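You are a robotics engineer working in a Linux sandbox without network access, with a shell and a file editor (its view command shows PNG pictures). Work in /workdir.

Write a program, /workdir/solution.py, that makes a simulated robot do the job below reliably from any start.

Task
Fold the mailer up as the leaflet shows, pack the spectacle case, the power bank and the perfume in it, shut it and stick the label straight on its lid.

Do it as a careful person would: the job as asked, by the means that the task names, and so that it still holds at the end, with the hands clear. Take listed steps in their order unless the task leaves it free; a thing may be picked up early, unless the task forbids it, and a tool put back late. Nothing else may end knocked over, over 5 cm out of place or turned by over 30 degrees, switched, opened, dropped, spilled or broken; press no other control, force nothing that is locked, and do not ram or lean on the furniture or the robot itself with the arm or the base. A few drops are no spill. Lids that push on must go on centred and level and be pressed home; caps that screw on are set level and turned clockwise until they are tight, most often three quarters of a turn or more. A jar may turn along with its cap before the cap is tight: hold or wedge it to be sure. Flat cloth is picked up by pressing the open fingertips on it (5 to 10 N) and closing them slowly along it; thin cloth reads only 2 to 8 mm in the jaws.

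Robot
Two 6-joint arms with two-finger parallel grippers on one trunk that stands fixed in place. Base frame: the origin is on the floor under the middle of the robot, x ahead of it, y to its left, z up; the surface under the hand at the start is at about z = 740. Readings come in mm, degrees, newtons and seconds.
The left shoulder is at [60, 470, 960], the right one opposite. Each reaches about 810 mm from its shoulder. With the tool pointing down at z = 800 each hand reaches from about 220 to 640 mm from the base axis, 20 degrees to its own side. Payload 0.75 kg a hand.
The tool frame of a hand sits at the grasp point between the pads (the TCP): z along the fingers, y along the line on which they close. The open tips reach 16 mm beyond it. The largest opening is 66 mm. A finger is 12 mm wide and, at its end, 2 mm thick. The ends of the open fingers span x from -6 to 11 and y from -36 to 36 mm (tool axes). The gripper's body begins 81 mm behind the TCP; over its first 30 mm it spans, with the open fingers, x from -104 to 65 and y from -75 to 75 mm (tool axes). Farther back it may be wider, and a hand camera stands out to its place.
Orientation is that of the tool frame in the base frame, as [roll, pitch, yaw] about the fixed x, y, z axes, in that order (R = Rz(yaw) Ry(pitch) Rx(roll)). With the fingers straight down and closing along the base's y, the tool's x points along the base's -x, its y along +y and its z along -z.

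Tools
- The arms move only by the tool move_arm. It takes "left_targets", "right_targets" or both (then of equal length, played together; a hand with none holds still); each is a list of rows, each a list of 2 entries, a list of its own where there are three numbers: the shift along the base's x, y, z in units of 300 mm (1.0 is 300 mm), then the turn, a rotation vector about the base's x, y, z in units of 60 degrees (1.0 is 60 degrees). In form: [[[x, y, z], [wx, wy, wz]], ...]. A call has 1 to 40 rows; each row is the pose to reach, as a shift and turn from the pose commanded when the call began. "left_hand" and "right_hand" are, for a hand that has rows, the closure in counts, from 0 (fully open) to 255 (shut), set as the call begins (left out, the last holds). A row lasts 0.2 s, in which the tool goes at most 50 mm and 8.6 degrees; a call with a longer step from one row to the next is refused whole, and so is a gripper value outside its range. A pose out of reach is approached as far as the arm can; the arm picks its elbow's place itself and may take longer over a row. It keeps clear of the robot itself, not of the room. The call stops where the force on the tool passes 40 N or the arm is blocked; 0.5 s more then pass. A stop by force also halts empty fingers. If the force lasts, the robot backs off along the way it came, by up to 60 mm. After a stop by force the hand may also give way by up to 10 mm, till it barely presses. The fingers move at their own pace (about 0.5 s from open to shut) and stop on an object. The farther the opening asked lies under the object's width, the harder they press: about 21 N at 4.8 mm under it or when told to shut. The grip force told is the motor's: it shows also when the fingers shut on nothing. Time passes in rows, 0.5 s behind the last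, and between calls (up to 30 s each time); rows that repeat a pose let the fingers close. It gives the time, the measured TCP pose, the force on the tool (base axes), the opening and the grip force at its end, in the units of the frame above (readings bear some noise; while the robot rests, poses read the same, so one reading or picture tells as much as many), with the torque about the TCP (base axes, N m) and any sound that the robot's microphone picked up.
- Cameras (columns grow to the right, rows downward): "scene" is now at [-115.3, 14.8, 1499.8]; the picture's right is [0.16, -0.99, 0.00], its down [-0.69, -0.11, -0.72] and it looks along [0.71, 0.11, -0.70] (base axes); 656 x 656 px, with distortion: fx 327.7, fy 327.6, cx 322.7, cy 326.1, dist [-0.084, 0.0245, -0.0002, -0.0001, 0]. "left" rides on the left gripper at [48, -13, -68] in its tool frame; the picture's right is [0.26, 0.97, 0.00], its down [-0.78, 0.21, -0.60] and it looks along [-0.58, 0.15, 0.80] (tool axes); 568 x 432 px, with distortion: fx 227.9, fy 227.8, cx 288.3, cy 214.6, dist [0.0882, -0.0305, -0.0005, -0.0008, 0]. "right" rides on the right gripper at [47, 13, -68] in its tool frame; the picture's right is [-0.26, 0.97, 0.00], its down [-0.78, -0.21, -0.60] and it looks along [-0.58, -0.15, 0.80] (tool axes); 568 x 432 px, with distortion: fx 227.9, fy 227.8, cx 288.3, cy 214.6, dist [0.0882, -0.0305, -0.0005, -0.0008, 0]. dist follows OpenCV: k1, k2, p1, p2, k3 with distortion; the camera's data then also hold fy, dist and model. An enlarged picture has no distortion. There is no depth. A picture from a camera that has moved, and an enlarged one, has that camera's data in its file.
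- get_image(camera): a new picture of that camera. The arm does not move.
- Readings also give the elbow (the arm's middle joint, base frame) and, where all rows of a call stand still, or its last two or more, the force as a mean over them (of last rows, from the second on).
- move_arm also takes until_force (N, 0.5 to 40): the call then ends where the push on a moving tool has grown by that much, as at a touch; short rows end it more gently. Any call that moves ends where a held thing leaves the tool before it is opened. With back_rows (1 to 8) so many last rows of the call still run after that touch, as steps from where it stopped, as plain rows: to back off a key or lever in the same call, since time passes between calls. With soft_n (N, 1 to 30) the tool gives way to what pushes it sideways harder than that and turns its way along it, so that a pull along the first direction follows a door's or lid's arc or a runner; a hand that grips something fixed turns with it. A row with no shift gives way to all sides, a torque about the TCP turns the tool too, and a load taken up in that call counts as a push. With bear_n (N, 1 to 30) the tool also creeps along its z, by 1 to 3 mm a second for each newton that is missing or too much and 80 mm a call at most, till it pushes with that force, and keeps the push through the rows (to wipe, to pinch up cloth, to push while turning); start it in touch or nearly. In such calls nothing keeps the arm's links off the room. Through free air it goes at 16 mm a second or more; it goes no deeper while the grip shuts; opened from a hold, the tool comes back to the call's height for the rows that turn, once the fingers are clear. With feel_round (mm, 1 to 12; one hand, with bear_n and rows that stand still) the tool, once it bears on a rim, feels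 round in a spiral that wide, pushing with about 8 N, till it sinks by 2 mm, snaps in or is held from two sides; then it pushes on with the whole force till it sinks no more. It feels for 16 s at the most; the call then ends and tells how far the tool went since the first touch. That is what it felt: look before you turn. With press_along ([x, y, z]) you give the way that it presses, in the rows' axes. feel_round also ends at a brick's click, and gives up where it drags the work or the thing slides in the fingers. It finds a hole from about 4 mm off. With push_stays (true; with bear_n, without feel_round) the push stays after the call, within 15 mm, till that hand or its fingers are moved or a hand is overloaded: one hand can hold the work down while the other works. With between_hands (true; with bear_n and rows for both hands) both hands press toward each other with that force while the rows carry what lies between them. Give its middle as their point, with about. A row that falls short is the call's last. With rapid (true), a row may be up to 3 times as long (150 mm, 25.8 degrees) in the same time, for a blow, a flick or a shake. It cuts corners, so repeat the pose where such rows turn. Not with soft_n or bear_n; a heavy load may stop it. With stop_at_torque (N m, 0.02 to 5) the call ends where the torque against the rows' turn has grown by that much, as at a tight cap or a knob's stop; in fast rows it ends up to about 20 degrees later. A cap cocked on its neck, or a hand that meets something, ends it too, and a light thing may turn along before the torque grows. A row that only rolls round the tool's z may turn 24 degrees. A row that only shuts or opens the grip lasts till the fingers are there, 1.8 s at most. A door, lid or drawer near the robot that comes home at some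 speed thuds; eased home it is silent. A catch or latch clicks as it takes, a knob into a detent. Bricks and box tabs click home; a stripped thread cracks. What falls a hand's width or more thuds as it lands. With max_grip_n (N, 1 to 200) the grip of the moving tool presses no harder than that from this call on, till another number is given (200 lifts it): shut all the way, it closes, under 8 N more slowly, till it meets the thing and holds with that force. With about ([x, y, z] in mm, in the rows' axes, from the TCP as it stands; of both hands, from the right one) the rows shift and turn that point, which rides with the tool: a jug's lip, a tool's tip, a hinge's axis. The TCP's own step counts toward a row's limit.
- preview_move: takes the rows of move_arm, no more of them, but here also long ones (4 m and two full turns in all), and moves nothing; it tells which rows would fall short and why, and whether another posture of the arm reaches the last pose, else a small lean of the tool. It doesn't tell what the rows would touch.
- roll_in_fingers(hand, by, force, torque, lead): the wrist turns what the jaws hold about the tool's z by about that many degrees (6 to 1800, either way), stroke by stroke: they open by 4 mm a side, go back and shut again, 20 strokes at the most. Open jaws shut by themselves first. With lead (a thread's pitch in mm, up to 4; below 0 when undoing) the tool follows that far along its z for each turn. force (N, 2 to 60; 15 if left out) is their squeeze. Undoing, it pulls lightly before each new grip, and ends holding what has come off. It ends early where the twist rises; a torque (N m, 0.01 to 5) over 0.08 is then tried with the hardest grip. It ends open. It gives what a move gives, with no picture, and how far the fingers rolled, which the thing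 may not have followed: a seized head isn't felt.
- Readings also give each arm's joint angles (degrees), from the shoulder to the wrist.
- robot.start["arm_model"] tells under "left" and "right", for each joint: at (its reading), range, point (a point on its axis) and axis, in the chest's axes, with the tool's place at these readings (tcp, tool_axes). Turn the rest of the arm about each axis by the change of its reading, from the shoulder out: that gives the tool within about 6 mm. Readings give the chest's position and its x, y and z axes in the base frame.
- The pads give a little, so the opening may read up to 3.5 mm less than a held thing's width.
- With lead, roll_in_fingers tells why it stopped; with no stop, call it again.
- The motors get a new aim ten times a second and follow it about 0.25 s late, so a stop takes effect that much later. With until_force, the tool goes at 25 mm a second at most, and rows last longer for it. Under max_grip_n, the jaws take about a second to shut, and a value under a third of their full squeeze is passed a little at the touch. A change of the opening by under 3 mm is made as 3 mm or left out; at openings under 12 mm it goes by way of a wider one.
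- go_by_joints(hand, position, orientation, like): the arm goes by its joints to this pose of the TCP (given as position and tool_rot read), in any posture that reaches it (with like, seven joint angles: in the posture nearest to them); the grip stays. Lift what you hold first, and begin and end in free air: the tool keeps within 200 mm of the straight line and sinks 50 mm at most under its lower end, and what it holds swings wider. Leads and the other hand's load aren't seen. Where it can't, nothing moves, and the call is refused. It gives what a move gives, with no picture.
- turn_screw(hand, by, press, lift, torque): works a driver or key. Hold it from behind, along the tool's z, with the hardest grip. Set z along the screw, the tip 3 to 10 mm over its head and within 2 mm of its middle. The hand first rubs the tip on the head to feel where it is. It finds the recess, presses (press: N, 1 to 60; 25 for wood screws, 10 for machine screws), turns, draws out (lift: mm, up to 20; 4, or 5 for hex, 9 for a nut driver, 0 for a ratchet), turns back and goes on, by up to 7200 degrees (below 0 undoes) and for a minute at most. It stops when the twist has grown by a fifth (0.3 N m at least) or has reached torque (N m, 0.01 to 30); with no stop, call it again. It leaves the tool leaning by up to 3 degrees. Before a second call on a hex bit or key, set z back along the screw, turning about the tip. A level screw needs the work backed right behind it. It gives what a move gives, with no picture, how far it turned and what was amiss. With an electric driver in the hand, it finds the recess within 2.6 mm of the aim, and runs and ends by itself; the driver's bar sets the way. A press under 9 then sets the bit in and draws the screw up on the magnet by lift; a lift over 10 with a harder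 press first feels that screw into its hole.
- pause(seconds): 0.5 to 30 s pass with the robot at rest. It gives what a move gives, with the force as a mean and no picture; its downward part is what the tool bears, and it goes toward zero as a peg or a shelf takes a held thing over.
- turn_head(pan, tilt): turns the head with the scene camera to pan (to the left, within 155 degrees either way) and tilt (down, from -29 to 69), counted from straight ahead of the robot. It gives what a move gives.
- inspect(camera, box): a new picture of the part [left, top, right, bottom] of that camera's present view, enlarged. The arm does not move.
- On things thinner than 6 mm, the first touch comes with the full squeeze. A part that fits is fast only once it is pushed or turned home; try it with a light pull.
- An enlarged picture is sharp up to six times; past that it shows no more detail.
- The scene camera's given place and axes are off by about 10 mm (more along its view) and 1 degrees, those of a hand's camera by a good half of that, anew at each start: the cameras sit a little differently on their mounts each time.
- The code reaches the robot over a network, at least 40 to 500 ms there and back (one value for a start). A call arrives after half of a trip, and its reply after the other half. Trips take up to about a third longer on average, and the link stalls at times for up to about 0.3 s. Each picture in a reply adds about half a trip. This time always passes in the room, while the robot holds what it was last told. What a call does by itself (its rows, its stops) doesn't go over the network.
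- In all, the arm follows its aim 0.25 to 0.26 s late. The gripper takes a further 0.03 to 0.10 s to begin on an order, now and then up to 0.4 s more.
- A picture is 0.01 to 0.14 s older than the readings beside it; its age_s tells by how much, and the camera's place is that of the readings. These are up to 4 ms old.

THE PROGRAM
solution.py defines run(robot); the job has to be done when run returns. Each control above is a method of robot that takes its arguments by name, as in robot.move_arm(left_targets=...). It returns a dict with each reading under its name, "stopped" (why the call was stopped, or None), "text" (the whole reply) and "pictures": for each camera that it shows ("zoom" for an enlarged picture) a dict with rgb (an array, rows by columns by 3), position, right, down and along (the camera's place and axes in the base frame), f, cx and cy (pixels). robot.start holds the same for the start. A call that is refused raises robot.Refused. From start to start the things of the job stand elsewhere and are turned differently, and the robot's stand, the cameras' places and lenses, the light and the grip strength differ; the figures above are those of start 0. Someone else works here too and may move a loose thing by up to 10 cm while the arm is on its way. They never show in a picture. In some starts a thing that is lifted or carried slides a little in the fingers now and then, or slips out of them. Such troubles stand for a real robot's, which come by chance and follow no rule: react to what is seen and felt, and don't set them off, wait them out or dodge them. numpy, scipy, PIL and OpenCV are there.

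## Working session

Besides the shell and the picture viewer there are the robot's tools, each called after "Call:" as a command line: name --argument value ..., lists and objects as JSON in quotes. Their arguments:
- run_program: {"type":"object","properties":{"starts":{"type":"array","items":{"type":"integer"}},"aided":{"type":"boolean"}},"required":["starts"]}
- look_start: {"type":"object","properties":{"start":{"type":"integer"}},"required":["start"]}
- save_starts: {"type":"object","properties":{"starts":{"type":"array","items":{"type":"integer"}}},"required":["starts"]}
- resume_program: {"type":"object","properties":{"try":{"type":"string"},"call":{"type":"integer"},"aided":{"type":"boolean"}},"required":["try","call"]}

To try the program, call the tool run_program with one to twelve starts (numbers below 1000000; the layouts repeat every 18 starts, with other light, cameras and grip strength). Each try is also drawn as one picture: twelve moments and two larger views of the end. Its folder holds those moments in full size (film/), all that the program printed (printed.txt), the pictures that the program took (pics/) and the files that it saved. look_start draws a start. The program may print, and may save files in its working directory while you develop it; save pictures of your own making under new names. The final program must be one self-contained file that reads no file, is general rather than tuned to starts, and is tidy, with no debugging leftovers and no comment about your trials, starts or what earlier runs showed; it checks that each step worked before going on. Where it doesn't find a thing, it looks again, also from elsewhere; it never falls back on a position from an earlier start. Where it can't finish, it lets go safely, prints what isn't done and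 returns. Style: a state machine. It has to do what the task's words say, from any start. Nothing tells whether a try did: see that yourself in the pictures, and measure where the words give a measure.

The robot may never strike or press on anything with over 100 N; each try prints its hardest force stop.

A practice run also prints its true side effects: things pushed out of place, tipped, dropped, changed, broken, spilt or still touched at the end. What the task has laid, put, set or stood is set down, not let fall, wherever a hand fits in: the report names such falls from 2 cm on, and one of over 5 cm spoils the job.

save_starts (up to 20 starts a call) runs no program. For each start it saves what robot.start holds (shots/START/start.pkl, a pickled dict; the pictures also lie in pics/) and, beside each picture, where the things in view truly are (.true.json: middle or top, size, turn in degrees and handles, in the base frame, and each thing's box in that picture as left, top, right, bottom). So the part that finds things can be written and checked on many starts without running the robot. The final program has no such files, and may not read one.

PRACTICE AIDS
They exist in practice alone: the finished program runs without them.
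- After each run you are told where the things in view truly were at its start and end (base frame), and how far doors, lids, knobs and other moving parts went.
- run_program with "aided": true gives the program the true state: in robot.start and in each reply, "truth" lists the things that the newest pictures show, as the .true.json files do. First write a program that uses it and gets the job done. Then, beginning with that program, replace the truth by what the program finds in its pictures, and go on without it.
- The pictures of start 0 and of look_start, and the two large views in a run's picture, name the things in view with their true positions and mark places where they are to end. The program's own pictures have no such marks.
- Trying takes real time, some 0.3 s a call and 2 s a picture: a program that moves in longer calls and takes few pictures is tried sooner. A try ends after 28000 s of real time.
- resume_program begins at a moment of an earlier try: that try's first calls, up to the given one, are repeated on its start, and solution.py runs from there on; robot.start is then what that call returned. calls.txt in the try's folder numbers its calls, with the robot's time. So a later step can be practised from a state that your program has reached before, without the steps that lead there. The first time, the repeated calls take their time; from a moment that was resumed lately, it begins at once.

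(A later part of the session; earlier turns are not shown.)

Call:
run_program --starts '[130,132,136,137,138,139,140,141,142,143]' --aided true

```text
start 130: the program ran to its end; ended at 186 s after 112 calls; force stops 0; side effects: none; picture: runs/108_start130/film.png
truly, at the start (base frame, mm): mailer middle [301.0, 92.0, 741.0], turned -123.0 degrees; spectacle case middle [262.0, 385.0, 753.0], turned -46.0 degrees; mailer inside top [304.0, 90.0, 743.0], turned -123.0 degrees; power bank middle [494.0, 305.0, 750.0], turned 157.0 degrees; perfume middle [409.0, 396.0, 753.0], turned 144.0 degrees; label middle [434.0, -290.0, 815.0], turned -127.0 degrees; mailer left inner wall middle [409.0, 259.0, 741.0], turned to 0.0 degrees (shut 90.0, open 0.0); mailer left wall top middle [390.0, 230.0, 741.0], turned to 0.0 degrees (shut 90.0, open 0.0); mailer left front ear middle [291.0, 242.0, 741.0], turned to -0.0 degrees (shut 90.0, open 0.0); mailer left outer wall middle [371.0, 201.0, 741.0], turned to -0.0 degrees (shut 90.0, open 0.0); mailer right back ear middle [310.0, -58.0, 741.0], turned to 0.0 degrees (shut 90.0, open 0.0); mailer right outer wall middle [230.0, -17.0, 741.0], turned to -0.0 degrees (shut 90.0, open 0.0); mailer right wall top middle [211.0, -47.0, 741.0], turned to 0.0 degrees (shut 90.0, open 0.0); mailer left back ear middle [441.0, 145.0, 741.0], turned to 0.0 degrees (shut 90.0, open 0.0); mailer back wall middle [377.0, 43.0, 741.0], turned to -0.0 degrees (shut 90.0, open 0.0); mailer right inner wall middle [193.0, -76.0, 741.0], turned to 0.0 degrees (shut 90.0, open 0.0)
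truly, at the end (base frame, mm): mailer middle [308.0, 91.0, 742.0], turned -125.0 degrees; spectacle case middle [262.0, 385.0, 753.0], turned -46.0 degrees; mailer inside top [311.0, 89.0, 743.0], turned -125.0 degrees; power bank middle [494.0, 305.0, 750.0], turned 157.0 degrees; perfume middle [409.0, 396.0, 753.0], turned 144.0 degrees; label middle [434.0, -290.0, 815.0], turned -127.0 degrees; mailer left front ear middle [305.0, 241.0, 742.0], turned to 0.0 degrees (shut 90.0, open 0.0); mailer left wall top middle [403.0, 226.0, 742.0], turned to 0.4 degrees (shut 90.0, open 0.0); mailer left inner wall middle [423.0, 254.0, 742.0], turned to 0.0 degrees (shut 90.0, open 0.0); mailer left outer wall middle [383.0, 197.0, 742.0], turned to -0.0 degrees (shut 90.0, open 0.0); label feeder middle [474.0, -320.0, 777.0], turned -127.0 degrees; mailer front wall middle [234.0, 143.0, 742.0], turned to 0.1 degrees (shut 90.0, open 0.0); mailer right lid wing middle [392.0, -103.0, 742.0], turned to 0.0 degrees (shut 90.0, open 0.0); mailer left back ear middle [451.0, 138.0, 742.0], turned to 0.0 degrees (shut 90.0, open 0.0); mailer right back ear middle [311.0, -60.0, 742.0], turned to 0.0 degrees (shut 90.0, open 0.0); mailer right inner wall middle [193.0, -72.0, 742.0], turned to -0.0 degrees (shut 90.0, open 0.0)
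truly, parts that move: mailer left inner wall turns from 90 (shut) to 0 (open) degrees: 0 at the start, 0 to 0 on the way, 0 at the end; mailer left wall top turns from 90 (shut) to 0 (open) degrees: 0 at the start, 0 to 0.5 on the way, 0.4 at the end; mailer left front ear turns from 90 (shut) to 0 (open) degrees: -0 at the start, -0 to -0 on the way, 0 at the end; mailer left outer wall turns from 90 (shut) to 0 (open) degrees: -0 at the start, -0 to -0 on the way, -0 at the end; mailer right back ear turns from 90 (shut) to 0 (open) degrees: 0 at the start, 0 to 0 on the way, 0 at the end; mailer right outer wall turns from 90 (shut) to 0 (open) degrees: -0 at the start, -0 to -0 on the way, -0 at the end; mailer right wall top turns from 90 (shut) to 0 (open) degrees: 0 at the start, 0 to 0.2 on the way, 0.2 at the end; mailer left back ear turns from 90 (shut) to 0 (open) degrees: 0 at the start, 0 to 0 on the way, 0 at the end
Could not lift the lid: a hand fell short of its way.
Could not lift the lid: a hand fell short of its way.
Could not lift the lid: a hand fell short of its way.
Stopped. Not done: lift the lid, raise the back wall, lift the front wall, raise the front wall, fold the right front ear, fold the right back ear, fold the left front ear, fold the left back ear, raise the left flap, roll the left wall, raise the right flap, roll the right wall, place the mailer, pack the power bank, pack the perfume, pack the spectacle case, fold the left wing, fold the right wing, fold the tuck, shut the lid, peel the label, lay the label, press the label on.

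start 132: the program ran to its end; ended at 1135 s after 741 calls; force stops 0; side effects: none; picture: runs/108_start132/film.png
truly, at the start (base frame, mm): mailer middle [369.0, 126.0, 741.0], turned -71.0 degrees; spectacle case middle [462.0, 477.0, 753.0], turned -73.0 degrees; mailer inside top [373.0, 127.0, 743.0], turned -71.0 degrees; power bank middle [581.0, 508.0, 750.0], turned 36.0 degrees; perfume middle [414.0, 356.0, 753.0], turned 7.0 degrees; label middle [566.0, -286.0, 815.0], turned -59.0 degrees; mailer right front ear middle [324.0, -17.0, 741.0], turned to -0.0 degrees (shut 90.0, open 0.0); mailer left inner wall middle [306.0, 315.0, 741.0], turned to 0.0 degrees (shut 90.0, open 0.0); mailer front wall middle [284.0, 97.0, 741.0], turned to 0.0 degrees (shut 90.0, open 0.0); mailer left wall top middle [317.0, 282.0, 741.0], turned to 0.0 degrees (shut 90.0, open 0.0); mailer right outer wall middle [411.0, 3.0, 741.0], turned to -0.0 degrees (shut 90.0, open 0.0); mailer right wall top middle [422.0, -30.0, 741.0], turned to 0.0 degrees (shut 90.0, open 0.0); mailer left back ear middle [415.0, 270.0, 741.0], turned to 0.0 degrees (shut 90.0, open 0.0); mailer left outer wall middle [328.0, 249.0, 741.0], turned to -0.0 degrees (shut 90.0, open 0.0); mailer right inner wall middle [433.0, -62.0, 741.0], turned to 0.0 degrees (shut 90.0, open 0.0); mailer left lid wing middle [505.0, 288.0, 741.0], turned to 0.0 degrees (shut 90.0, open 0.0)
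truly, at the end (base frame, mm): mailer middle [364.0, 57.0, 741.0], turned -91.0 degrees; label middle [363.0, 40.0, 804.0], turned -91.0 degrees; mailer left wall top middle [365.0, 152.0, 805.0], turned to 82.8 degrees (shut 90.0, open 0.0); mailer left outer wall middle [365.0, 156.0, 773.0], turned to 89.6 degrees (shut 90.0, open 0.0); mailer left inner wall middle [365.0, 148.0, 774.0], turned to 96.5 degrees (shut 90.0, open 0.0); mailer left lid wing middle [366.0, 143.0, 779.0], turned to 91.4 degrees (shut 90.0, open 0.0)
truly, parts that move: mailer right front ear turns from 90 (shut) to 0 (open) degrees: -0 at the start, -78.6 to 164.8 on the way, 89.5 at the end; mailer left inner wall turns from 90 (shut) to 0 (open) degrees: 0 at the start, 0 to 110.6 on the way, 96.5 at the end; mailer front wall turns from 90 (shut) to 0 (open) degrees: 0 at the start, 0 to 161.4 on the way, 89.4 at the end; mailer left wall top turns from 90 (shut) to 0 (open) degrees: 0 at the start, 0 to 98.8 on the way, 82.8 at the end; mailer right outer wall turns from 90 (shut) to 0 (open) degrees: -0 at the start, -4.6 to 90.4 on the way, 89.6 at the end; mailer right wall top turns from 90 (shut) to 0 (open) degrees: 0 at the start, -0.4 to 98.9 on the way, 80.7 at the end; mailer left back ear turns from 90 (shut) to 0 (open) degrees: 0 at the start, -0.7 to 158.5 on the way, 89.5 at the end; mailer left outer wall turns from 90 (shut) to 0 (open) degrees: -0 at the start, -0 to 90.4 on the way, 89.6 at the end
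The mailer is folded, packed, shut and labelled.

start 136: the program ran to its end; ended at 1276 s after 700 calls; force stops 0; side effects: none; picture: runs/108_start136/film.png
truly, at the start (base frame, mm): mailer middle [291.0, 51.0, 741.0], turned -63.0 degrees; spectacle case middle [265.0, 437.0, 753.0], turned -57.0 degrees; mailer inside top [295.0, 52.0, 743.0], turned -63.0 degrees; power bank middle [524.0, 357.0, 750.0], turned 55.0 degrees; perfume middle [383.0, 372.0, 753.0], turned -74.0 degrees; label middle [314.0, -356.0, 815.0], turned -76.0 degrees; mailer front wall middle [210.0, 10.0, 741.0], turned to 0.0 degrees (shut 90.0, open 0.0); mailer right outer wall middle [349.0, -66.0, 741.0], turned to -0.0 degrees (shut 90.0, open 0.0); mailer right front ear middle [265.0, -98.0, 741.0], turned to -0.0 degrees (shut 90.0, open 0.0); mailer back wall middle [372.0, 91.0, 741.0], turned to -0.0 degrees (shut 90.0, open 0.0); mailer right wall top middle [365.0, -97.0, 741.0], turned to 0.0 degrees (shut 90.0, open 0.0); mailer right back ear middle [425.0, -18.0, 741.0], turned to 0.0 degrees (shut 90.0, open 0.0); mailer left outer wall middle [233.0, 167.0, 741.0], turned to -0.0 degrees (shut 90.0, open 0.0); mailer right inner wall middle [380.0, -128.0, 741.0], turned to 0.0 degrees (shut 90.0, open 0.0); mailer left back ear middle [317.0, 199.0, 741.0], turned to 0.0 degrees (shut 90.0, open 0.0); mailer left wall top middle [218.0, 198.0, 741.0], turned to 0.0 degrees (shut 90.0, open 0.0)
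truly, at the end (base frame, mm): mailer middle [353.0, 49.0, 741.0], turned -91.0 degrees; label middle [355.0, 35.0, 804.0], turned -91.0 degrees; label feeder middle [363.0, -344.0, 777.0], turned -76.0 degrees; mailer left wall top middle [355.0, 145.0, 805.0], turned to 81.2 degrees (shut 90.0, open 0.0); facecloth middle [303.0, 734.0, 761.0], its own corners [[317.0, 730.0, 742.0], [295.0, 637.0, 743.0], [257.0, 608.0, 744.0], [269.0, 866.0, 743.0]], 29% lying open; mailer left outer wall middle [355.0, 148.0, 773.0], turned to 89.6 degrees (shut 90.0, open 0.0); mailer left inner wall middle [355.0, 141.0, 775.0], turned to 98.0 degrees (shut 90.0, open 0.0); mailer left lid wing middle [356.0, 135.0, 779.0], turned to 93.7 degrees (shut 90.0, open 0.0)
truly, parts that move: mailer front wall turns from 90 (shut) to 0 (open) degrees: 0 at the start, 0 to 161.3 on the way, 89.4 at the end; mailer right outer wall turns from 90 (shut) to 0 (open) degrees: -0 at the start, -6.1 to 90.4 on the way, 89.6 at the end; mailer right front ear turns from 90 (shut) to 0 (open) degrees: -0 at the start, -77.9 to 158 on the way, 89.5 at the end; mailer back wall turns from 90 (shut) to 0 (open) degrees: -0 at the start, -0 to 98 on the way, 90.8 at the end; mailer right wall top turns from 90 (shut) to 0 (open) degrees: 0 at the start, -1 to 98.2 on the way, 81.6 at the end; mailer right back ear turns from 90 (shut) to 0 (open) degrees: 0 at the start, 0 to 166.9 on the way, 89.5 at the end; mailer left outer wall turns from 90 (shut) to 0 (open) degrees: -0 at the start, -0.1 to 90.5 on the way, 89.6 at the end; mailer right inner wall turns from 90 (shut) to 0 (open) degrees: 0 at the start, -0.4 to 107.8 on the way, 97.6 at the end
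The mailer is folded, packed, shut and labelled.

start 137: the program ran to its end; ended at 1059 s after 692 calls; force stops 0; side effects: none; picture: runs/108_start137/film.png
truly, at the start (base frame, mm): mailer middle [349.0, 44.0, 741.0], turned -104.0 degrees; spectacle case middle [306.0, 334.0, 753.0], turned -75.0 degrees; mailer inside top [353.0, 43.0, 743.0], turned -104.0 degrees; power bank middle [323.0, 476.0, 750.0], turned -71.0 degrees; perfume middle [502.0, 343.0, 753.0], turned 135.0 degrees; label middle [390.0, -415.0, 815.0], turned -93.0 degrees; mailer right outer wall middle [317.0, -82.0, 741.0], turned to -0.0 degrees (shut 90.0, open 0.0); mailer right wall top middle [308.0, -116.0, 741.0], turned to 0.0 degrees (shut 90.0, open 0.0); mailer right back ear middle [405.0, -96.0, 741.0], turned to 0.0 degrees (shut 90.0, open 0.0); mailer right inner wall middle [300.0, -149.0, 741.0], turned to 0.0 degrees (shut 90.0, open 0.0); mailer right front ear middle [232.0, -51.0, 741.0], turned to -0.0 degrees (shut 90.0, open 0.0); mailer left inner wall middle [398.0, 237.0, 741.0], turned to 0.0 degrees (shut 90.0, open 0.0); mailer back wall middle [437.0, 21.0, 741.0], turned to -0.0 degrees (shut 90.0, open 0.0); mailer left wall top middle [390.0, 204.0, 741.0], turned to 0.0 degrees (shut 90.0, open 0.0); mailer left front ear middle [293.0, 183.0, 741.0], turned to -0.0 degrees (shut 90.0, open 0.0); mailer front wall middle [261.0, 66.0, 741.0], turned to 0.0 degrees (shut 90.0, open 0.0)
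truly, at the end (base frame, mm): mailer middle [370.0, 52.0, 741.0], turned -90.0 degrees; label middle [370.0, 37.0, 804.0], turned -90.0 degrees; label feeder middle [440.0, -418.0, 777.0], turned -93.0 degrees; facecloth middle [353.0, 684.0, 761.0], its own corners [[367.0, 680.0, 742.0], [345.0, 587.0, 743.0], [307.0, 558.0, 744.0], [319.0, 815.0, 743.0]], 29% lying open; mailer left wall top middle [370.0, 148.0, 805.0], turned to 79.8 degrees (shut 90.0, open 0.0); mailer left outer wall middle [370.0, 151.0, 773.0], turned to 89.6 degrees (shut 90.0, open 0.0); mailer left inner wall middle [370.0, 144.0, 775.0], turned to 99.4 degrees (shut 90.0, open 0.0); mailer left lid wing middle [371.0, 138.0, 779.0], turned to 94.5 degrees (shut 90.0, open 0.0); basket middle [555.0, 635.0, 756.0], turned -90.0 degrees
truly, parts that move: mailer right outer wall turns from 90 (shut) to 0 (open) degrees: -0 at the start, -3.6 to 90.4 on the way, 89.6 at the end; mailer right wall top turns from 90 (shut) to 0 (open) degrees: 0 at the start, -0.3 to 99.3 on the way, 80.3 at the end; mailer right back ear turns from 90 (shut) to 0 (open) degrees: 0 at the start, -0.3 to 157.2 on the way, 89.5 at the end; mailer right inner wall turns from 90 (shut) to 0 (open) degrees: 0 at the start, 0 to 109.1 on the way, 98.9 at the end; mailer right front ear turns from 90 (shut) to 0 (open) degrees: -0 at the start, -77.6 to 157.1 on the way, 89.5 at the end; mailer left inner wall turns from 90 (shut) to 0 (open) degrees: 0 at the start, 0 to 110.5 on the way, 99.4 at the end; mailer back wall turns from 90 (shut) to 0 (open) degrees: -0 at the start, -0 to 99.9 on the way, 90.8 at the end; mailer left wall top turns from 90 (shut) to 0 (open) degrees: 0 at the start, 0 to 89 on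 the way, 79.8 at the end
The mailer is folded, packed, shut and labelled.

start 138: the program ran to its end; ended at 1098 s after 711 calls; force stops 0; side effects: none; picture: runs/108_start138/film.png
truly, at the start (base frame, mm): mailer middle [276.0, -5.0, 741.0], turned -111.0 degrees; spectacle case middle [269.0, 399.0, 753.0], turned 73.0 degrees; mailer inside top [279.0, -7.0, 743.0], turned -111.0 degrees; power bank middle [377.0, 296.0, 750.0], turned -68.0 degrees; perfume middle [478.0, 317.0, 753.0], turned 19.0 degrees; label middle [338.0, -317.0, 815.0], turned -95.0 degrees; mailer back wall middle [360.0, -38.0, 741.0], turned to -0.0 degrees (shut 90.0, open 0.0); mailer lid middle [443.0, -71.0, 741.0], turned to -0.0 degrees (shut 90.0, open 0.0); mailer right back ear middle [315.0, -151.0, 741.0], turned to 0.0 degrees (shut 90.0, open 0.0); mailer left back ear middle [403.0, 75.0, 741.0], turned to 0.0 degrees (shut 90.0, open 0.0); mailer left inner wall middle [348.0, 180.0, 741.0], turned to 0.0 degrees (shut 90.0, open 0.0); mailer right lid wing middle [403.0, -174.0, 741.0], turned to 0.0 degrees (shut 90.0, open 0.0); mailer right outer wall middle [228.0, -127.0, 741.0], turned to -0.0 degrees (shut 90.0, open 0.0); mailer left lid wing middle [483.0, 32.0, 741.0], turned to 0.0 degrees (shut 90.0, open 0.0); mailer left outer wall middle [323.0, 116.0, 741.0], turned to -0.0 degrees (shut 90.0, open 0.0); mailer left wall top middle [335.0, 148.0, 741.0], turned to 0.0 degrees (shut 90.0, open 0.0)
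truly, at the end (base frame, mm): mailer middle [367.0, 49.0, 741.0], turned -91.0 degrees; label middle [366.0, 31.0, 804.0], turned -90.0 degrees; label feeder middle [388.0, -321.0, 777.0], turned -95.0 degrees; mailer left wall top middle [368.0, 144.0, 805.0], turned to 80.8 degrees (shut 90.0, open 0.0); mailer left outer wall middle [368.0, 148.0, 773.0], turned to 89.6 degrees (shut 90.0, open 0.0); facecloth middle [303.0, 734.0, 761.0], its own corners [[317.0, 730.0, 742.0], [295.0, 637.0, 743.0], [257.0, 608.0, 744.0], [269.0, 866.0, 743.0]], 29% lying open; mailer left inner wall middle [368.0, 141.0, 775.0], turned to 98.5 degrees (shut 90.0, open 0.0); mailer left lid wing middle [369.0, 136.0, 779.0], turned to 91.4 degrees (shut 90.0, open 0.0); basket middle [505.0, 685.0, 756.0], turned -90.0 degrees
truly, parts that move: mailer back wall turns from 90 (shut) to 0 (open) degrees: -0 at the start, -0 to 100.3 on the way, 90.8 at the end; mailer lid turns from 90 (shut) to 0 (open) degrees: -0 at the start, -20.3 to 91.5 on the way, 91.5 at the end; mailer right back ear turns from 90 (shut) to 0 (open) degrees: 0 at the start, -0.7 to 157.8 on the way, 89.5 at the end; mailer left back ear turns from 90 (shut) to 0 (open) degrees: 0 at the start, 0 to 172 on the way, 89.5 at the end; mailer left inner wall turns from 90 (shut) to 0 (open) degrees: 0 at the start, 0 to 110 on the way, 98.5 at the end; mailer right lid wing turns from 90 (shut) to 0 (open) degrees: 0 at the start, 0 to 172 on the way, 94.5 at the end; mailer right outer wall turns from 90 (shut) to 0 (open) degrees: -0 at the start, -5.3 to 90.4 on the way, 89.6 at the end; mailer left lid wing turns from 90 (shut) to 0 (open) degrees: 0 at the start, 0 to 172 on the way, 91.4 at the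 end
The mailer is folded, packed, shut and labelled.

start 139: the program ran to its end; ended at 1065 s after 659 calls; force stops 0; side effects: none; picture: runs/108_start139/film.png
truly, at the start (base frame, mm): mailer middle [326.0, -34.0, 741.0], turned -72.0 degrees; spectacle case middle [337.0, 348.0, 753.0], turned 132.0 degrees; mailer inside top [330.0, -32.0, 743.0], turned -72.0 degrees; power bank middle [473.0, 287.0, 750.0], turned -10.0 degrees; perfume middle [461.0, 374.0, 753.0], turned 42.0 degrees; label middle [500.0, -374.0, 815.0], turned -80.0 degrees; mailer front wall middle [241.0, -62.0, 741.0], turned to 0.0 degrees (shut 90.0, open 0.0); mailer right front ear middle [280.0, -177.0, 741.0], turned to -0.0 degrees (shut 90.0, open 0.0); mailer right outer wall middle [368.0, -157.0, 741.0], turned to -0.0 degrees (shut 90.0, open 0.0); mailer left inner wall middle [263.0, 155.0, 741.0], turned to 0.0 degrees (shut 90.0, open 0.0); mailer left wall top middle [274.0, 123.0, 741.0], turned to 0.0 degrees (shut 90.0, open 0.0); mailer back wall middle [413.0, -5.0, 741.0], turned to -0.0 degrees (shut 90.0, open 0.0); mailer left front ear middle [204.0, 53.0, 741.0], turned to -0.0 degrees (shut 90.0, open 0.0); mailer left outer wall middle [285.0, 90.0, 741.0], turned to -0.0 degrees (shut 90.0, open 0.0); mailer left back ear middle [373.0, 110.0, 741.0], turned to 0.0 degrees (shut 90.0, open 0.0); mailer right wall top middle [379.0, -190.0, 741.0], turned to 0.0 degrees (shut 90.0, open 0.0)
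truly, at the end (base frame, mm): mailer middle [363.0, 55.0, 741.0], turned -92.0 degrees; label middle [367.0, 41.0, 804.0], turned -91.0 degrees; mailer left wall top middle [366.0, 150.0, 805.0], turned to 81.6 degrees (shut 90.0, open 0.0); label feeder middle [549.0, -365.0, 777.0], turned -80.0 degrees; mailer left outer wall middle [366.0, 153.0, 773.0], turned to 89.6 degrees (shut 90.0, open 0.0); facecloth middle [353.0, 734.0, 761.0], its own corners [[367.0, 730.0, 742.0], [345.0, 637.0, 743.0], [307.0, 608.0, 744.0], [319.0, 865.0, 743.0]], 29% lying open; mailer left inner wall middle [366.0, 146.0, 775.0], turned to 97.7 degrees (shut 90.0, open 0.0); mailer left lid wing middle [367.0, 141.0, 779.0], turned to 92.0 degrees (shut 90.0, open 0.0)
truly, parts that move: mailer front wall turns from 90 (shut) to 0 (open) degrees: 0 at the start, 0 to 161.6 on the way, 89.4 at the end; mailer right front ear turns from 90 (shut) to 0 (open) degrees: -0 at the start, -78.9 to 157 on the way, 89.5 at the end; mailer right outer wall turns from 90 (shut) to 0 (open) degrees: -0 at the start, -4.8 to 90.4 on the way, 89.6 at the end; mailer left inner wall turns from 90 (shut) to 0 (open) degrees: 0 at the start, 0 to 109.8 on the way, 97.7 at the end; mailer left wall top turns from 90 (shut) to 0 (open) degrees: 0 at the start, 0 to 99.2 on the way, 81.6 at the end; mailer back wall turns from 90 (shut) to 0 (open) degrees: -0 at the start, -0 to 98.8 on the way, 90.8 at the end; mailer left front ear turns from 90 (shut) to 0 (open) degrees: -0 at the start, -78.9 to 157.4 on the way, 89.5 at the end; mailer left outer wall turns from 90 (shut) to 0 (open) degrees: -0 at the start, -0 to 90.4 on the way, 89.6 at the end
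The mailer is folded, packed, shut and labelled.

start 140: the program ran to its end; ended at 1133 s after 701 calls; force stops 0; side effects: none; picture: runs/108_start140/film.png
truly, at the start (base frame, mm): mailer middle [314.0, 44.0, 741.0], turned -90.0 degrees; spectacle case middle [255.0, 351.0, 753.0], turned 158.0 degrees; mailer inside top [318.0, 44.0, 743.0], turned -90.0 degrees; power bank middle [389.0, 314.0, 750.0], turned -65.0 degrees; perfume middle [465.0, 435.0, 753.0], turned 62.0 degrees; label middle [266.0, -387.0, 815.0], turned -79.0 degrees; mailer right outer wall middle [315.0, -86.0, 741.0], turned to -0.0 degrees (shut 90.0, open 0.0); mailer front wall middle [224.0, 43.0, 741.0], turned to 0.0 degrees (shut 90.0, open 0.0); mailer right front ear middle [226.0, -78.0, 741.0], turned to -0.0 degrees (shut 90.0, open 0.0); mailer left inner wall middle [313.0, 243.0, 741.0], turned to 0.0 degrees (shut 90.0, open 0.0); mailer right wall top middle [316.0, -121.0, 741.0], turned to 0.0 degrees (shut 90.0, open 0.0); mailer left wall top middle [313.0, 209.0, 741.0], turned to 0.0 degrees (shut 90.0, open 0.0); mailer back wall middle [405.0, 45.0, 741.0], turned to -0.0 degrees (shut 90.0, open 0.0); mailer right back ear middle [405.0, -76.0, 741.0], turned to 0.0 degrees (shut 90.0, open 0.0); mailer left outer wall middle [313.0, 174.0, 741.0], turned to -0.0 degrees (shut 90.0, open 0.0); mailer left back ear middle [403.0, 166.0, 741.0], turned to 0.0 degrees (shut 90.0, open 0.0)
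truly, at the end (base frame, mm): mailer middle [365.0, 56.0, 741.0], turned -89.0 degrees; label middle [366.0, 39.0, 804.0], turned -88.0 degrees; label feeder middle [315.0, -378.0, 777.0], turned -79.0 degrees; mailer left wall top middle [363.0, 151.0, 805.0], turned to 81.0 degrees (shut 90.0, open 0.0); mailer left outer wall middle [363.0, 155.0, 773.0], turned to 89.6 degrees (shut 90.0, open 0.0); facecloth middle [303.0, 734.0, 761.0], its own corners [[317.0, 730.0, 742.0], [295.0, 637.0, 743.0], [257.0, 608.0, 744.0], [269.0, 866.0, 743.0]], 29% lying open; mailer left inner wall middle [364.0, 148.0, 775.0], turned to 98.3 degrees (shut 90.0, open 0.0); mailer left lid wing middle [365.0, 142.0, 779.0], turned to 92.4 degrees (shut 90.0, open 0.0); basket middle [505.0, 685.0, 756.0], turned -90.0 degrees
truly, parts that move: mailer right outer wall turns from 90 (shut) to 0 (open) degrees: -0 at the start, -4.9 to 90.4 on the way, 89.6 at the end; mailer front wall turns from 90 (shut) to 0 (open) degrees: 0 at the start, 0 to 161.4 on the way, 89.4 at the end; mailer right front ear turns from 90 (shut) to 0 (open) degrees: -0 at the start, -78.6 to 158.1 on the way, 89.5 at the end; mailer left inner wall turns from 90 (shut) to 0 (open) degrees: 0 at the start, 0 to 109.2 on the way, 98.3 at the end; mailer right wall top turns from 90 (shut) to 0 (open) degrees: 0 at the start, -0.7 to 98.1 on the way, 79.7 at the end; mailer left wall top turns from 90 (shut) to 0 (open) degrees: 0 at the start, 0 to 98.2 on the way, 81 at the end; mailer back wall turns from 90 (shut) to 0 (open) degrees: -0 at the start, -0 to 98.6 on the way, 90.8 at the end; mailer right back ear turns from 90 (shut) to 0 (open) degrees: 0 at the start, 0 to 160.6 on the way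, 89.5 at the end
The mailer is folded, packed, shut and labelled.

start 141: the program ran to its end; ended at 1125 s after 684 calls; force stops 0; side effects: none; picture: runs/108_start141/film.png
truly, at the start (base frame, mm): mailer middle [329.0, -27.0, 741.0], turned -114.0 degrees; spectacle case middle [297.0, 434.0, 753.0], turned -55.0 degrees; mailer inside top [333.0, -28.0, 743.0], turned -114.0 degrees; power bank middle [483.0, 304.0, 750.0], turned -77.0 degrees; perfume middle [530.0, 454.0, 753.0], turned 145.0 degrees; label middle [422.0, -345.0, 815.0], turned -92.0 degrees; mailer back wall middle [412.0, -64.0, 741.0], turned to -0.0 degrees (shut 90.0, open 0.0); mailer front wall middle [247.0, 10.0, 741.0], turned to 0.0 degrees (shut 90.0, open 0.0); mailer left outer wall middle [382.0, 92.0, 741.0], turned to -0.0 degrees (shut 90.0, open 0.0); mailer left back ear middle [460.0, 47.0, 741.0], turned to 0.0 degrees (shut 90.0, open 0.0); mailer right outer wall middle [276.0, -145.0, 741.0], turned to -0.0 degrees (shut 90.0, open 0.0); mailer right back ear middle [361.0, -174.0, 741.0], turned to 0.0 degrees (shut 90.0, open 0.0); mailer lid middle [493.0, -101.0, 741.0], turned to -0.0 degrees (shut 90.0, open 0.0); mailer left front ear middle [298.0, 120.0, 741.0], turned to -0.0 degrees (shut 90.0, open 0.0); mailer left wall top middle [397.0, 124.0, 741.0], turned to 0.0 degrees (shut 90.0, open 0.0); mailer right front ear middle [198.0, -101.0, 741.0], turned to -0.0 degrees (shut 90.0, open 0.0)
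truly, at the end (base frame, mm): mailer middle [370.0, 55.0, 741.0], turned -91.0 degrees; label middle [370.0, 38.0, 804.0], turned -90.0 degrees; label feeder middle [472.0, -347.0, 777.0], turned -92.0 degrees; mailer left wall top middle [371.0, 151.0, 805.0], turned to 80.6 degrees (shut 90.0, open 0.0); mailer left outer wall middle [371.0, 154.0, 773.0], turned to 89.6 degrees (shut 90.0, open 0.0); facecloth middle [353.0, 734.0, 761.0], its own corners [[367.0, 730.0, 742.0], [345.0, 637.0, 743.0], [307.0, 608.0, 744.0], [319.0, 865.0, 743.0]], 29% lying open; mailer left inner wall middle [371.0, 147.0, 775.0], turned to 98.6 degrees (shut 90.0, open 0.0); mailer left lid wing middle [372.0, 141.0, 779.0], turned to 92.7 degrees (shut 90.0, open 0.0)
truly, parts that move: mailer back wall turns from 90 (shut) to 0 (open) degrees: -0 at the start, -0 to 98.3 on the way, 90.8 at the end; mailer front wall turns from 90 (shut) to 0 (open) degrees: 0 at the start, 0 to 161.4 on the way, 89.4 at the end; mailer left outer wall turns from 90 (shut) to 0 (open) degrees: -0 at the start, -0 to 90.5 on the way, 89.6 at the end; mailer left back ear turns from 90 (shut) to 0 (open) degrees: 0 at the start, -0.1 to 166.8 on the way, 89.5 at the end; mailer right outer wall turns from 90 (shut) to 0 (open) degrees: -0 at the start, -3.2 to 90.4 on the way, 89.6 at the end; mailer right back ear turns from 90 (shut) to 0 (open) degrees: 0 at the start, -2.5 to 156.9 on the way, 89.5 at the end; mailer lid turns from 90 (shut) to 0 (open) degrees: -0 at the start, -18.6 to 91.5 on the way, 91.5 at the end; mailer left front ear turns from 90 (shut) to 0 (open) degrees: -0 at the start, -78.5 to 159.5 on the way, 89.5 at the end
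The mailer is folded, packed, shut and labelled.

start 142: the program ran to its end; ended at 1098 s after 697 calls; force stops 0; side effects: none; picture: runs/108_start142/film.png
truly, at the start (base frame, mm): mailer middle [349.0, 13.0, 741.0], turned -66.0 degrees; spectacle case middle [306.0, 339.0, 753.0], turned 79.0 degrees; mailer inside top [353.0, 15.0, 743.0], turned -66.0 degrees; power bank middle [329.0, 466.0, 750.0], turned -4.0 degrees; perfume middle [436.0, 431.0, 753.0], turned 30.0 degrees; label middle [488.0, -305.0, 815.0], turned -113.0 degrees; mailer front wall middle [267.0, -23.0, 741.0], turned to 0.0 degrees (shut 90.0, open 0.0); mailer left front ear middle [219.0, 88.0, 741.0], turned to -0.0 degrees (shut 90.0, open 0.0); mailer left outer wall middle [297.0, 132.0, 741.0], turned to -0.0 degrees (shut 90.0, open 0.0); mailer right front ear middle [316.0, -134.0, 741.0], turned to -0.0 degrees (shut 90.0, open 0.0); mailer back wall middle [432.0, 50.0, 741.0], turned to -0.0 degrees (shut 90.0, open 0.0); mailer right outer wall middle [402.0, -106.0, 741.0], turned to -0.0 degrees (shut 90.0, open 0.0); mailer left wall top middle [283.0, 164.0, 741.0], turned to 0.0 degrees (shut 90.0, open 0.0); mailer left back ear middle [382.0, 160.0, 741.0], turned to 0.0 degrees (shut 90.0, open 0.0); mailer right wall top middle [416.0, -138.0, 741.0], turned to 0.0 degrees (shut 90.0, open 0.0); mailer left inner wall middle [270.0, 196.0, 741.0], turned to 0.0 degrees (shut 90.0, open 0.0)
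truly, at the end (base frame, mm): mailer middle [363.0, 57.0, 741.0], turned -90.0 degrees; label middle [364.0, 40.0, 804.0], turned -89.0 degrees; mailer left wall top middle [362.0, 152.0, 805.0], turned to 81.8 degrees (shut 90.0, open 0.0); label feeder middle [534.0, -324.0, 777.0], turned -113.0 degrees; mailer left outer wall middle [362.0, 156.0, 773.0], turned to 89.6 degrees (shut 90.0, open 0.0); mailer left inner wall middle [362.0, 148.0, 774.0], turned to 97.5 degrees (shut 90.0, open 0.0); mailer left lid wing middle [363.0, 143.0, 779.0], turned to 91.9 degrees (shut 90.0, open 0.0); facecloth middle [353.0, 734.0, 761.0], its own corners [[367.0, 730.0, 742.0], [345.0, 637.0, 743.0], [307.0, 608.0, 744.0], [319.0, 865.0, 743.0]], 29% lying open
truly, parts that move: mailer front wall turns from 90 (shut) to 0 (open) degrees: 0 at the start, 0 to 161.5 on the way, 89.4 at the end; mailer left front ear turns from 90 (shut) to 0 (open) degrees: -0 at the start, -78.7 to 157.6 on the way, 89.5 at the end; mailer left outer wall turns from 90 (shut) to 0 (open) degrees: -0 at the start, -0 to 90.5 on the way, 89.6 at the end; mailer right front ear turns from 90 (shut) to 0 (open) degrees: -0 at the start, -78.7 to 159.5 on the way, 89.5 at the end; mailer back wall turns from 90 (shut) to 0 (open) degrees: -0 at the start, -0 to 99.4 on the way, 90.8 at the end; mailer right outer wall turns from 90 (shut) to 0 (open) degrees: -0 at the start, -6.7 to 90.4 on the way, 89.6 at the end; mailer left wall top turns from 90 (shut) to 0 (open) degrees: 0 at the start, 0 to 99.2 on the way, 81.8 at the end; mailer left back ear turns from 90 (shut) to 0 (open) degrees: 0 at the start, -0.9 to 162.5 on the way, 89.5 at the end
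The mailer is folded, packed, shut and labelled.

start 143: the program ran to its end; ended at 1129 s after 699 calls; force stops 0; side effects: none; picture: runs/108_start143/film.png
truly, at the start (base frame, mm): mailer middle [318.0, -25.0, 741.0], turned -108.0 degrees; spectacle case middle [269.0, 387.0, 753.0], turned 93.0 degrees; mailer inside top [322.0, -26.0, 743.0], turned -108.0 degrees; power bank middle [475.0, 303.0, 750.0], turned -125.0 degrees; perfume middle [416.0, 458.0, 753.0], turned -27.0 degrees; label middle [471.0, -312.0, 815.0], turned -54.0 degrees; mailer back wall middle [404.0, -54.0, 741.0], turned to -0.0 degrees (shut 90.0, open 0.0); mailer front wall middle [233.0, 3.0, 741.0], turned to 0.0 degrees (shut 90.0, open 0.0); mailer right back ear middle [365.0, -168.0, 741.0], turned to 0.0 degrees (shut 90.0, open 0.0); mailer right outer wall middle [278.0, -149.0, 741.0], turned to -0.0 degrees (shut 90.0, open 0.0); mailer left back ear middle [441.0, 62.0, 741.0], turned to 0.0 degrees (shut 90.0, open 0.0); mailer left outer wall middle [359.0, 98.0, 741.0], turned to -0.0 degrees (shut 90.0, open 0.0); mailer lid middle [489.0, -82.0, 741.0], turned to -0.0 degrees (shut 90.0, open 0.0); mailer left inner wall middle [381.0, 164.0, 741.0], turned to 0.0 degrees (shut 90.0, open 0.0); mailer right wall top middle [267.0, -182.0, 741.0], turned to 0.0 degrees (shut 90.0, open 0.0); mailer right front ear middle [196.0, -112.0, 741.0], turned to -0.0 degrees (shut 90.0, open 0.0)
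truly, at the end (base frame, mm): mailer middle [369.0, 50.0, 741.0], turned -91.0 degrees; label middle [368.0, 31.0, 804.0], turned -91.0 degrees; mailer left wall top middle [371.0, 145.0, 805.0], turned to 80.3 degrees (shut 90.0, open 0.0); label feeder middle [512.0, -283.0, 777.0], turned -54.0 degrees; mailer left outer wall middle [371.0, 149.0, 773.0], turned to 89.6 degrees (shut 90.0, open 0.0); mailer left inner wall middle [371.0, 141.0, 775.0], turned to 99.0 degrees (shut 90.0, open 0.0); mailer left lid wing middle [372.0, 136.0, 779.0], turned to 92.1 degrees (shut 90.0, open 0.0); facecloth middle [353.0, 734.0, 761.0], its own corners [[367.0, 730.0, 742.0], [345.0, 637.0, 743.0], [307.0, 608.0, 744.0], [319.0, 865.0, 743.0]], 29% lying open
truly, parts that move: mailer back wall turns from 90 (shut) to 0 (open) degrees: -0 at the start, -0 to 99.4 on the way, 90.8 at the end; mailer front wall turns from 90 (shut) to 0 (open) degrees: 0 at the start, 0 to 161.2 on the way, 89.4 at the end; mailer right back ear turns from 90 (shut) to 0 (open) degrees: 0 at the start, -3.5 to 153.8 on the way, 89.5 at the end; mailer right outer wall turns from 90 (shut) to 0 (open) degrees: -0 at the start, -4.8 to 90.4 on the way, 89.6 at the end; mailer left back ear turns from 90 (shut) to 0 (open) degrees: 0 at the start, 0 to 167.3 on the way, 89.5 at the end; mailer left outer wall turns from 90 (shut) to 0 (open) degrees: -0 at the start, -0 to 91.4 on the way, 89.6 at the end; mailer lid turns from 90 (shut) to 0 (open) degrees: -0 at the start, -14.6 to 91.5 on the way, 91.5 at the end; mailer left inner wall turns from 90 (shut) to 0 (open) degrees: 0 at the start, 0 to 110 on the way, 99 at the end
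The mailer is folded, packed, shut and labelled.
```

```bash
cd /workdir; ls; ls dev; ls runs | tail -15
```

```text
__pycache__
dev
parts.py
pics
runs
shots
solution.py
start0
summ.py
b.sh
cal.pkl
cfg.py
cfg0.py
core.py
d1.py
d2.py
d3.py
d4.py
d5.py
dbg.py
dev_st.py
dry.py
e1.py
e10.py
e11.py
e12.py
e13.py
e14.py
e15.py
e16.py
e17.py
e18.py
e19.py
e2.py
e20.py
e21.py
e22.py
e23.py
e24.py
e25.py
e26.py
e27.py
e28.py
e29.py
e3.py
e30.py
e31.py
e32.py
e33.py
e34.py
e35.py
e36.py
e37.py
e4.py
e40.py
e41.py
e42.py
e5.py
e6.py
e7.py
e8.py
e9.py
ed.py
errs.pkl
f.sh
final.py
fold.py
fold_v1.py
goods.py
hand.py
job.py
job0.py
lab_cases.pkl
label.py
lib.py
lib0.py
main.py
mk.sh
model.py
model_v1.py
more.txt
o.sh
old
opt.py
ov.py
p.py
pack.py
s.sh
see.py
shape.py
shut.py
shut_v1.py
shut_v2.py
st.sh
t1.py
t10.py
t11.py
t12.py
t13.py
t14.py
t15.py
t16.py
t17.py
t18.py
t19.py
t2.py
t20.py
t21.py
t22.py
t23.py
t24.py
t25.py
t26.py
t27.py
t28.py
t29.py
t3.py
t30.py
t31.py
t32.py
t33.py
t34.py
t35.py
t36.py
t37.py
t38.py
t39.py
t4.py
t40.py
t41.py
t42.py
t43.py
t44.py
t45.py
t46.py
t5.py
t50.py
t51.py
t52.py
t53.py
t54.py
t55.py
t56.py
t57.py
t6.py
t7.py
t8.py
t9.py
v.py
vis0.py
w.sh

[ctx15] rim closed loop, drag force 7/10/12, do_pack accepts a thing that fell in. Run 106 (dev; deliberate drop hook in cfg.py for 126,129,117,135): normal starts 7/8 (132: box tipped after front wall; 130: 40 N stop at front press, recovered).
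 Drop tests: 126 ok; 129 lid blocked; 117 perfume near wall -> hand on rim 41 N; 135 lid ~10 deg open but check_shut passed.
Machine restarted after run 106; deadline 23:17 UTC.
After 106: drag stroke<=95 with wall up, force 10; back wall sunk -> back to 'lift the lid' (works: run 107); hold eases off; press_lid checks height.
106_start132
106_start133
106_start134
106_start135
107_start132
108_start130
108_start132
108_start136
108_start137
108_start138
108_start139
108_start140
108_start141
108_start142
108_start143
```

```bash
cd /workdir; ls runs/108_start130; cat runs/108_start130/out.txt | cut -c1-260 | head -80
```

```text
calls.txt
ck_1.txt
ck_2.txt
ck_3.txt
ck_4.txt
ck_5.txt
film
film.png
log.pkl
out.txt
pics
printed.txt
solution.py
## 0 find the mailer 0.0 
## checkpoint 1 6 7.8
## 1 calibrate 7.8 
cal [1.1 0.6 1.2 1.9 1.3 2.  1.5 1.4 0.6 2.1 1.4 1.4 1.2 0.9 2.2 3.6 0.8 0.6]
cal [1.1 0.6 1.2 1.9 1.3 2.  1.5 1.4 0.6 2.1 1.4 1.4 1.2 0.9 2.2 3.6 0.8 0.6]
## checkpoint 2 50 106.3
## 2 find the other things 106.3 
   seek power bank None 0.9 [490.5 292.7 740. ] 157.0
   seek perfume None 0.9 [408.  385.1 740. ] 144.5
   seek spectacle case None 0.9 [262.6 376.  740. ] 137.0
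   label None 0.9 [ 437.  -295.   815.3] -40
   stand back wall [315.   0. 740.] 29.6
   stand front wall [414.  15. 740.] 15.1
   stand left side [390. -10. 740.] 17.1
   stand right flap [390. 125. 740.] 28.7
   stand right roll [390.  75. 740.] 39.6
   stand packing [364.  55. 740.] 96.0
## checkpoint 3 60 112.3
## 3 lift the lid 112.3 
   TEXT 63 right hand out of reach, approached as far as the arm can: row 3 (row 3: the arm would meet the robot's body; short by 6.0 mm and 1.0 degrees)
TROUBLE lift the lid: a hand fell short of its way
   trouble 24 l [ 39.  140.8   6.8] F [-3.1  0.9 23.5] g 0.0  [301.  92. -33.] t 0
   see 25 [303.2  86.6 -34.1] [ 0.2 -4.4 -0.2] 0.000 lid=0/-0? tilt 0
## checkpoint 4 78 138.3
## 4 lift the lid 138.3 
   TEXT 81 right hand out of reach, approached as far as the arm can: row 3 (row 3: the arm would meet the robot's body; short by 9.0 mm and 1.0 degrees)
TROUBLE lift the lid: a hand fell short of its way
   trouble 26 l [ 39.7 138.8   6.8] F [-4.9  0.6 24.1] g 0.0  [303.  91. -34.] t 0
   see 27 [304.9  86.3 -34.7] [-0.1 -4.7 -0.2] 0.000 lid=0/-0? tilt 0
## checkpoint 5 96 163.1
## 5 lift the lid 163.1 
   TEXT 99 right hand out of reach, approached as far as the arm can: row 3 (row 3: the arm would meet the robot's body; short by 8.0 mm and 1.0 degrees)
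TROUBLE lift the lid: a hand fell short of its way
   trouble 28 l [ 38.6 140.2   7. ] F [-3.8  1.5 21.4] g 0.0  [305.  91. -34.] t 0
END lift the lid 
real 205 robot 186.4 calls 112
```

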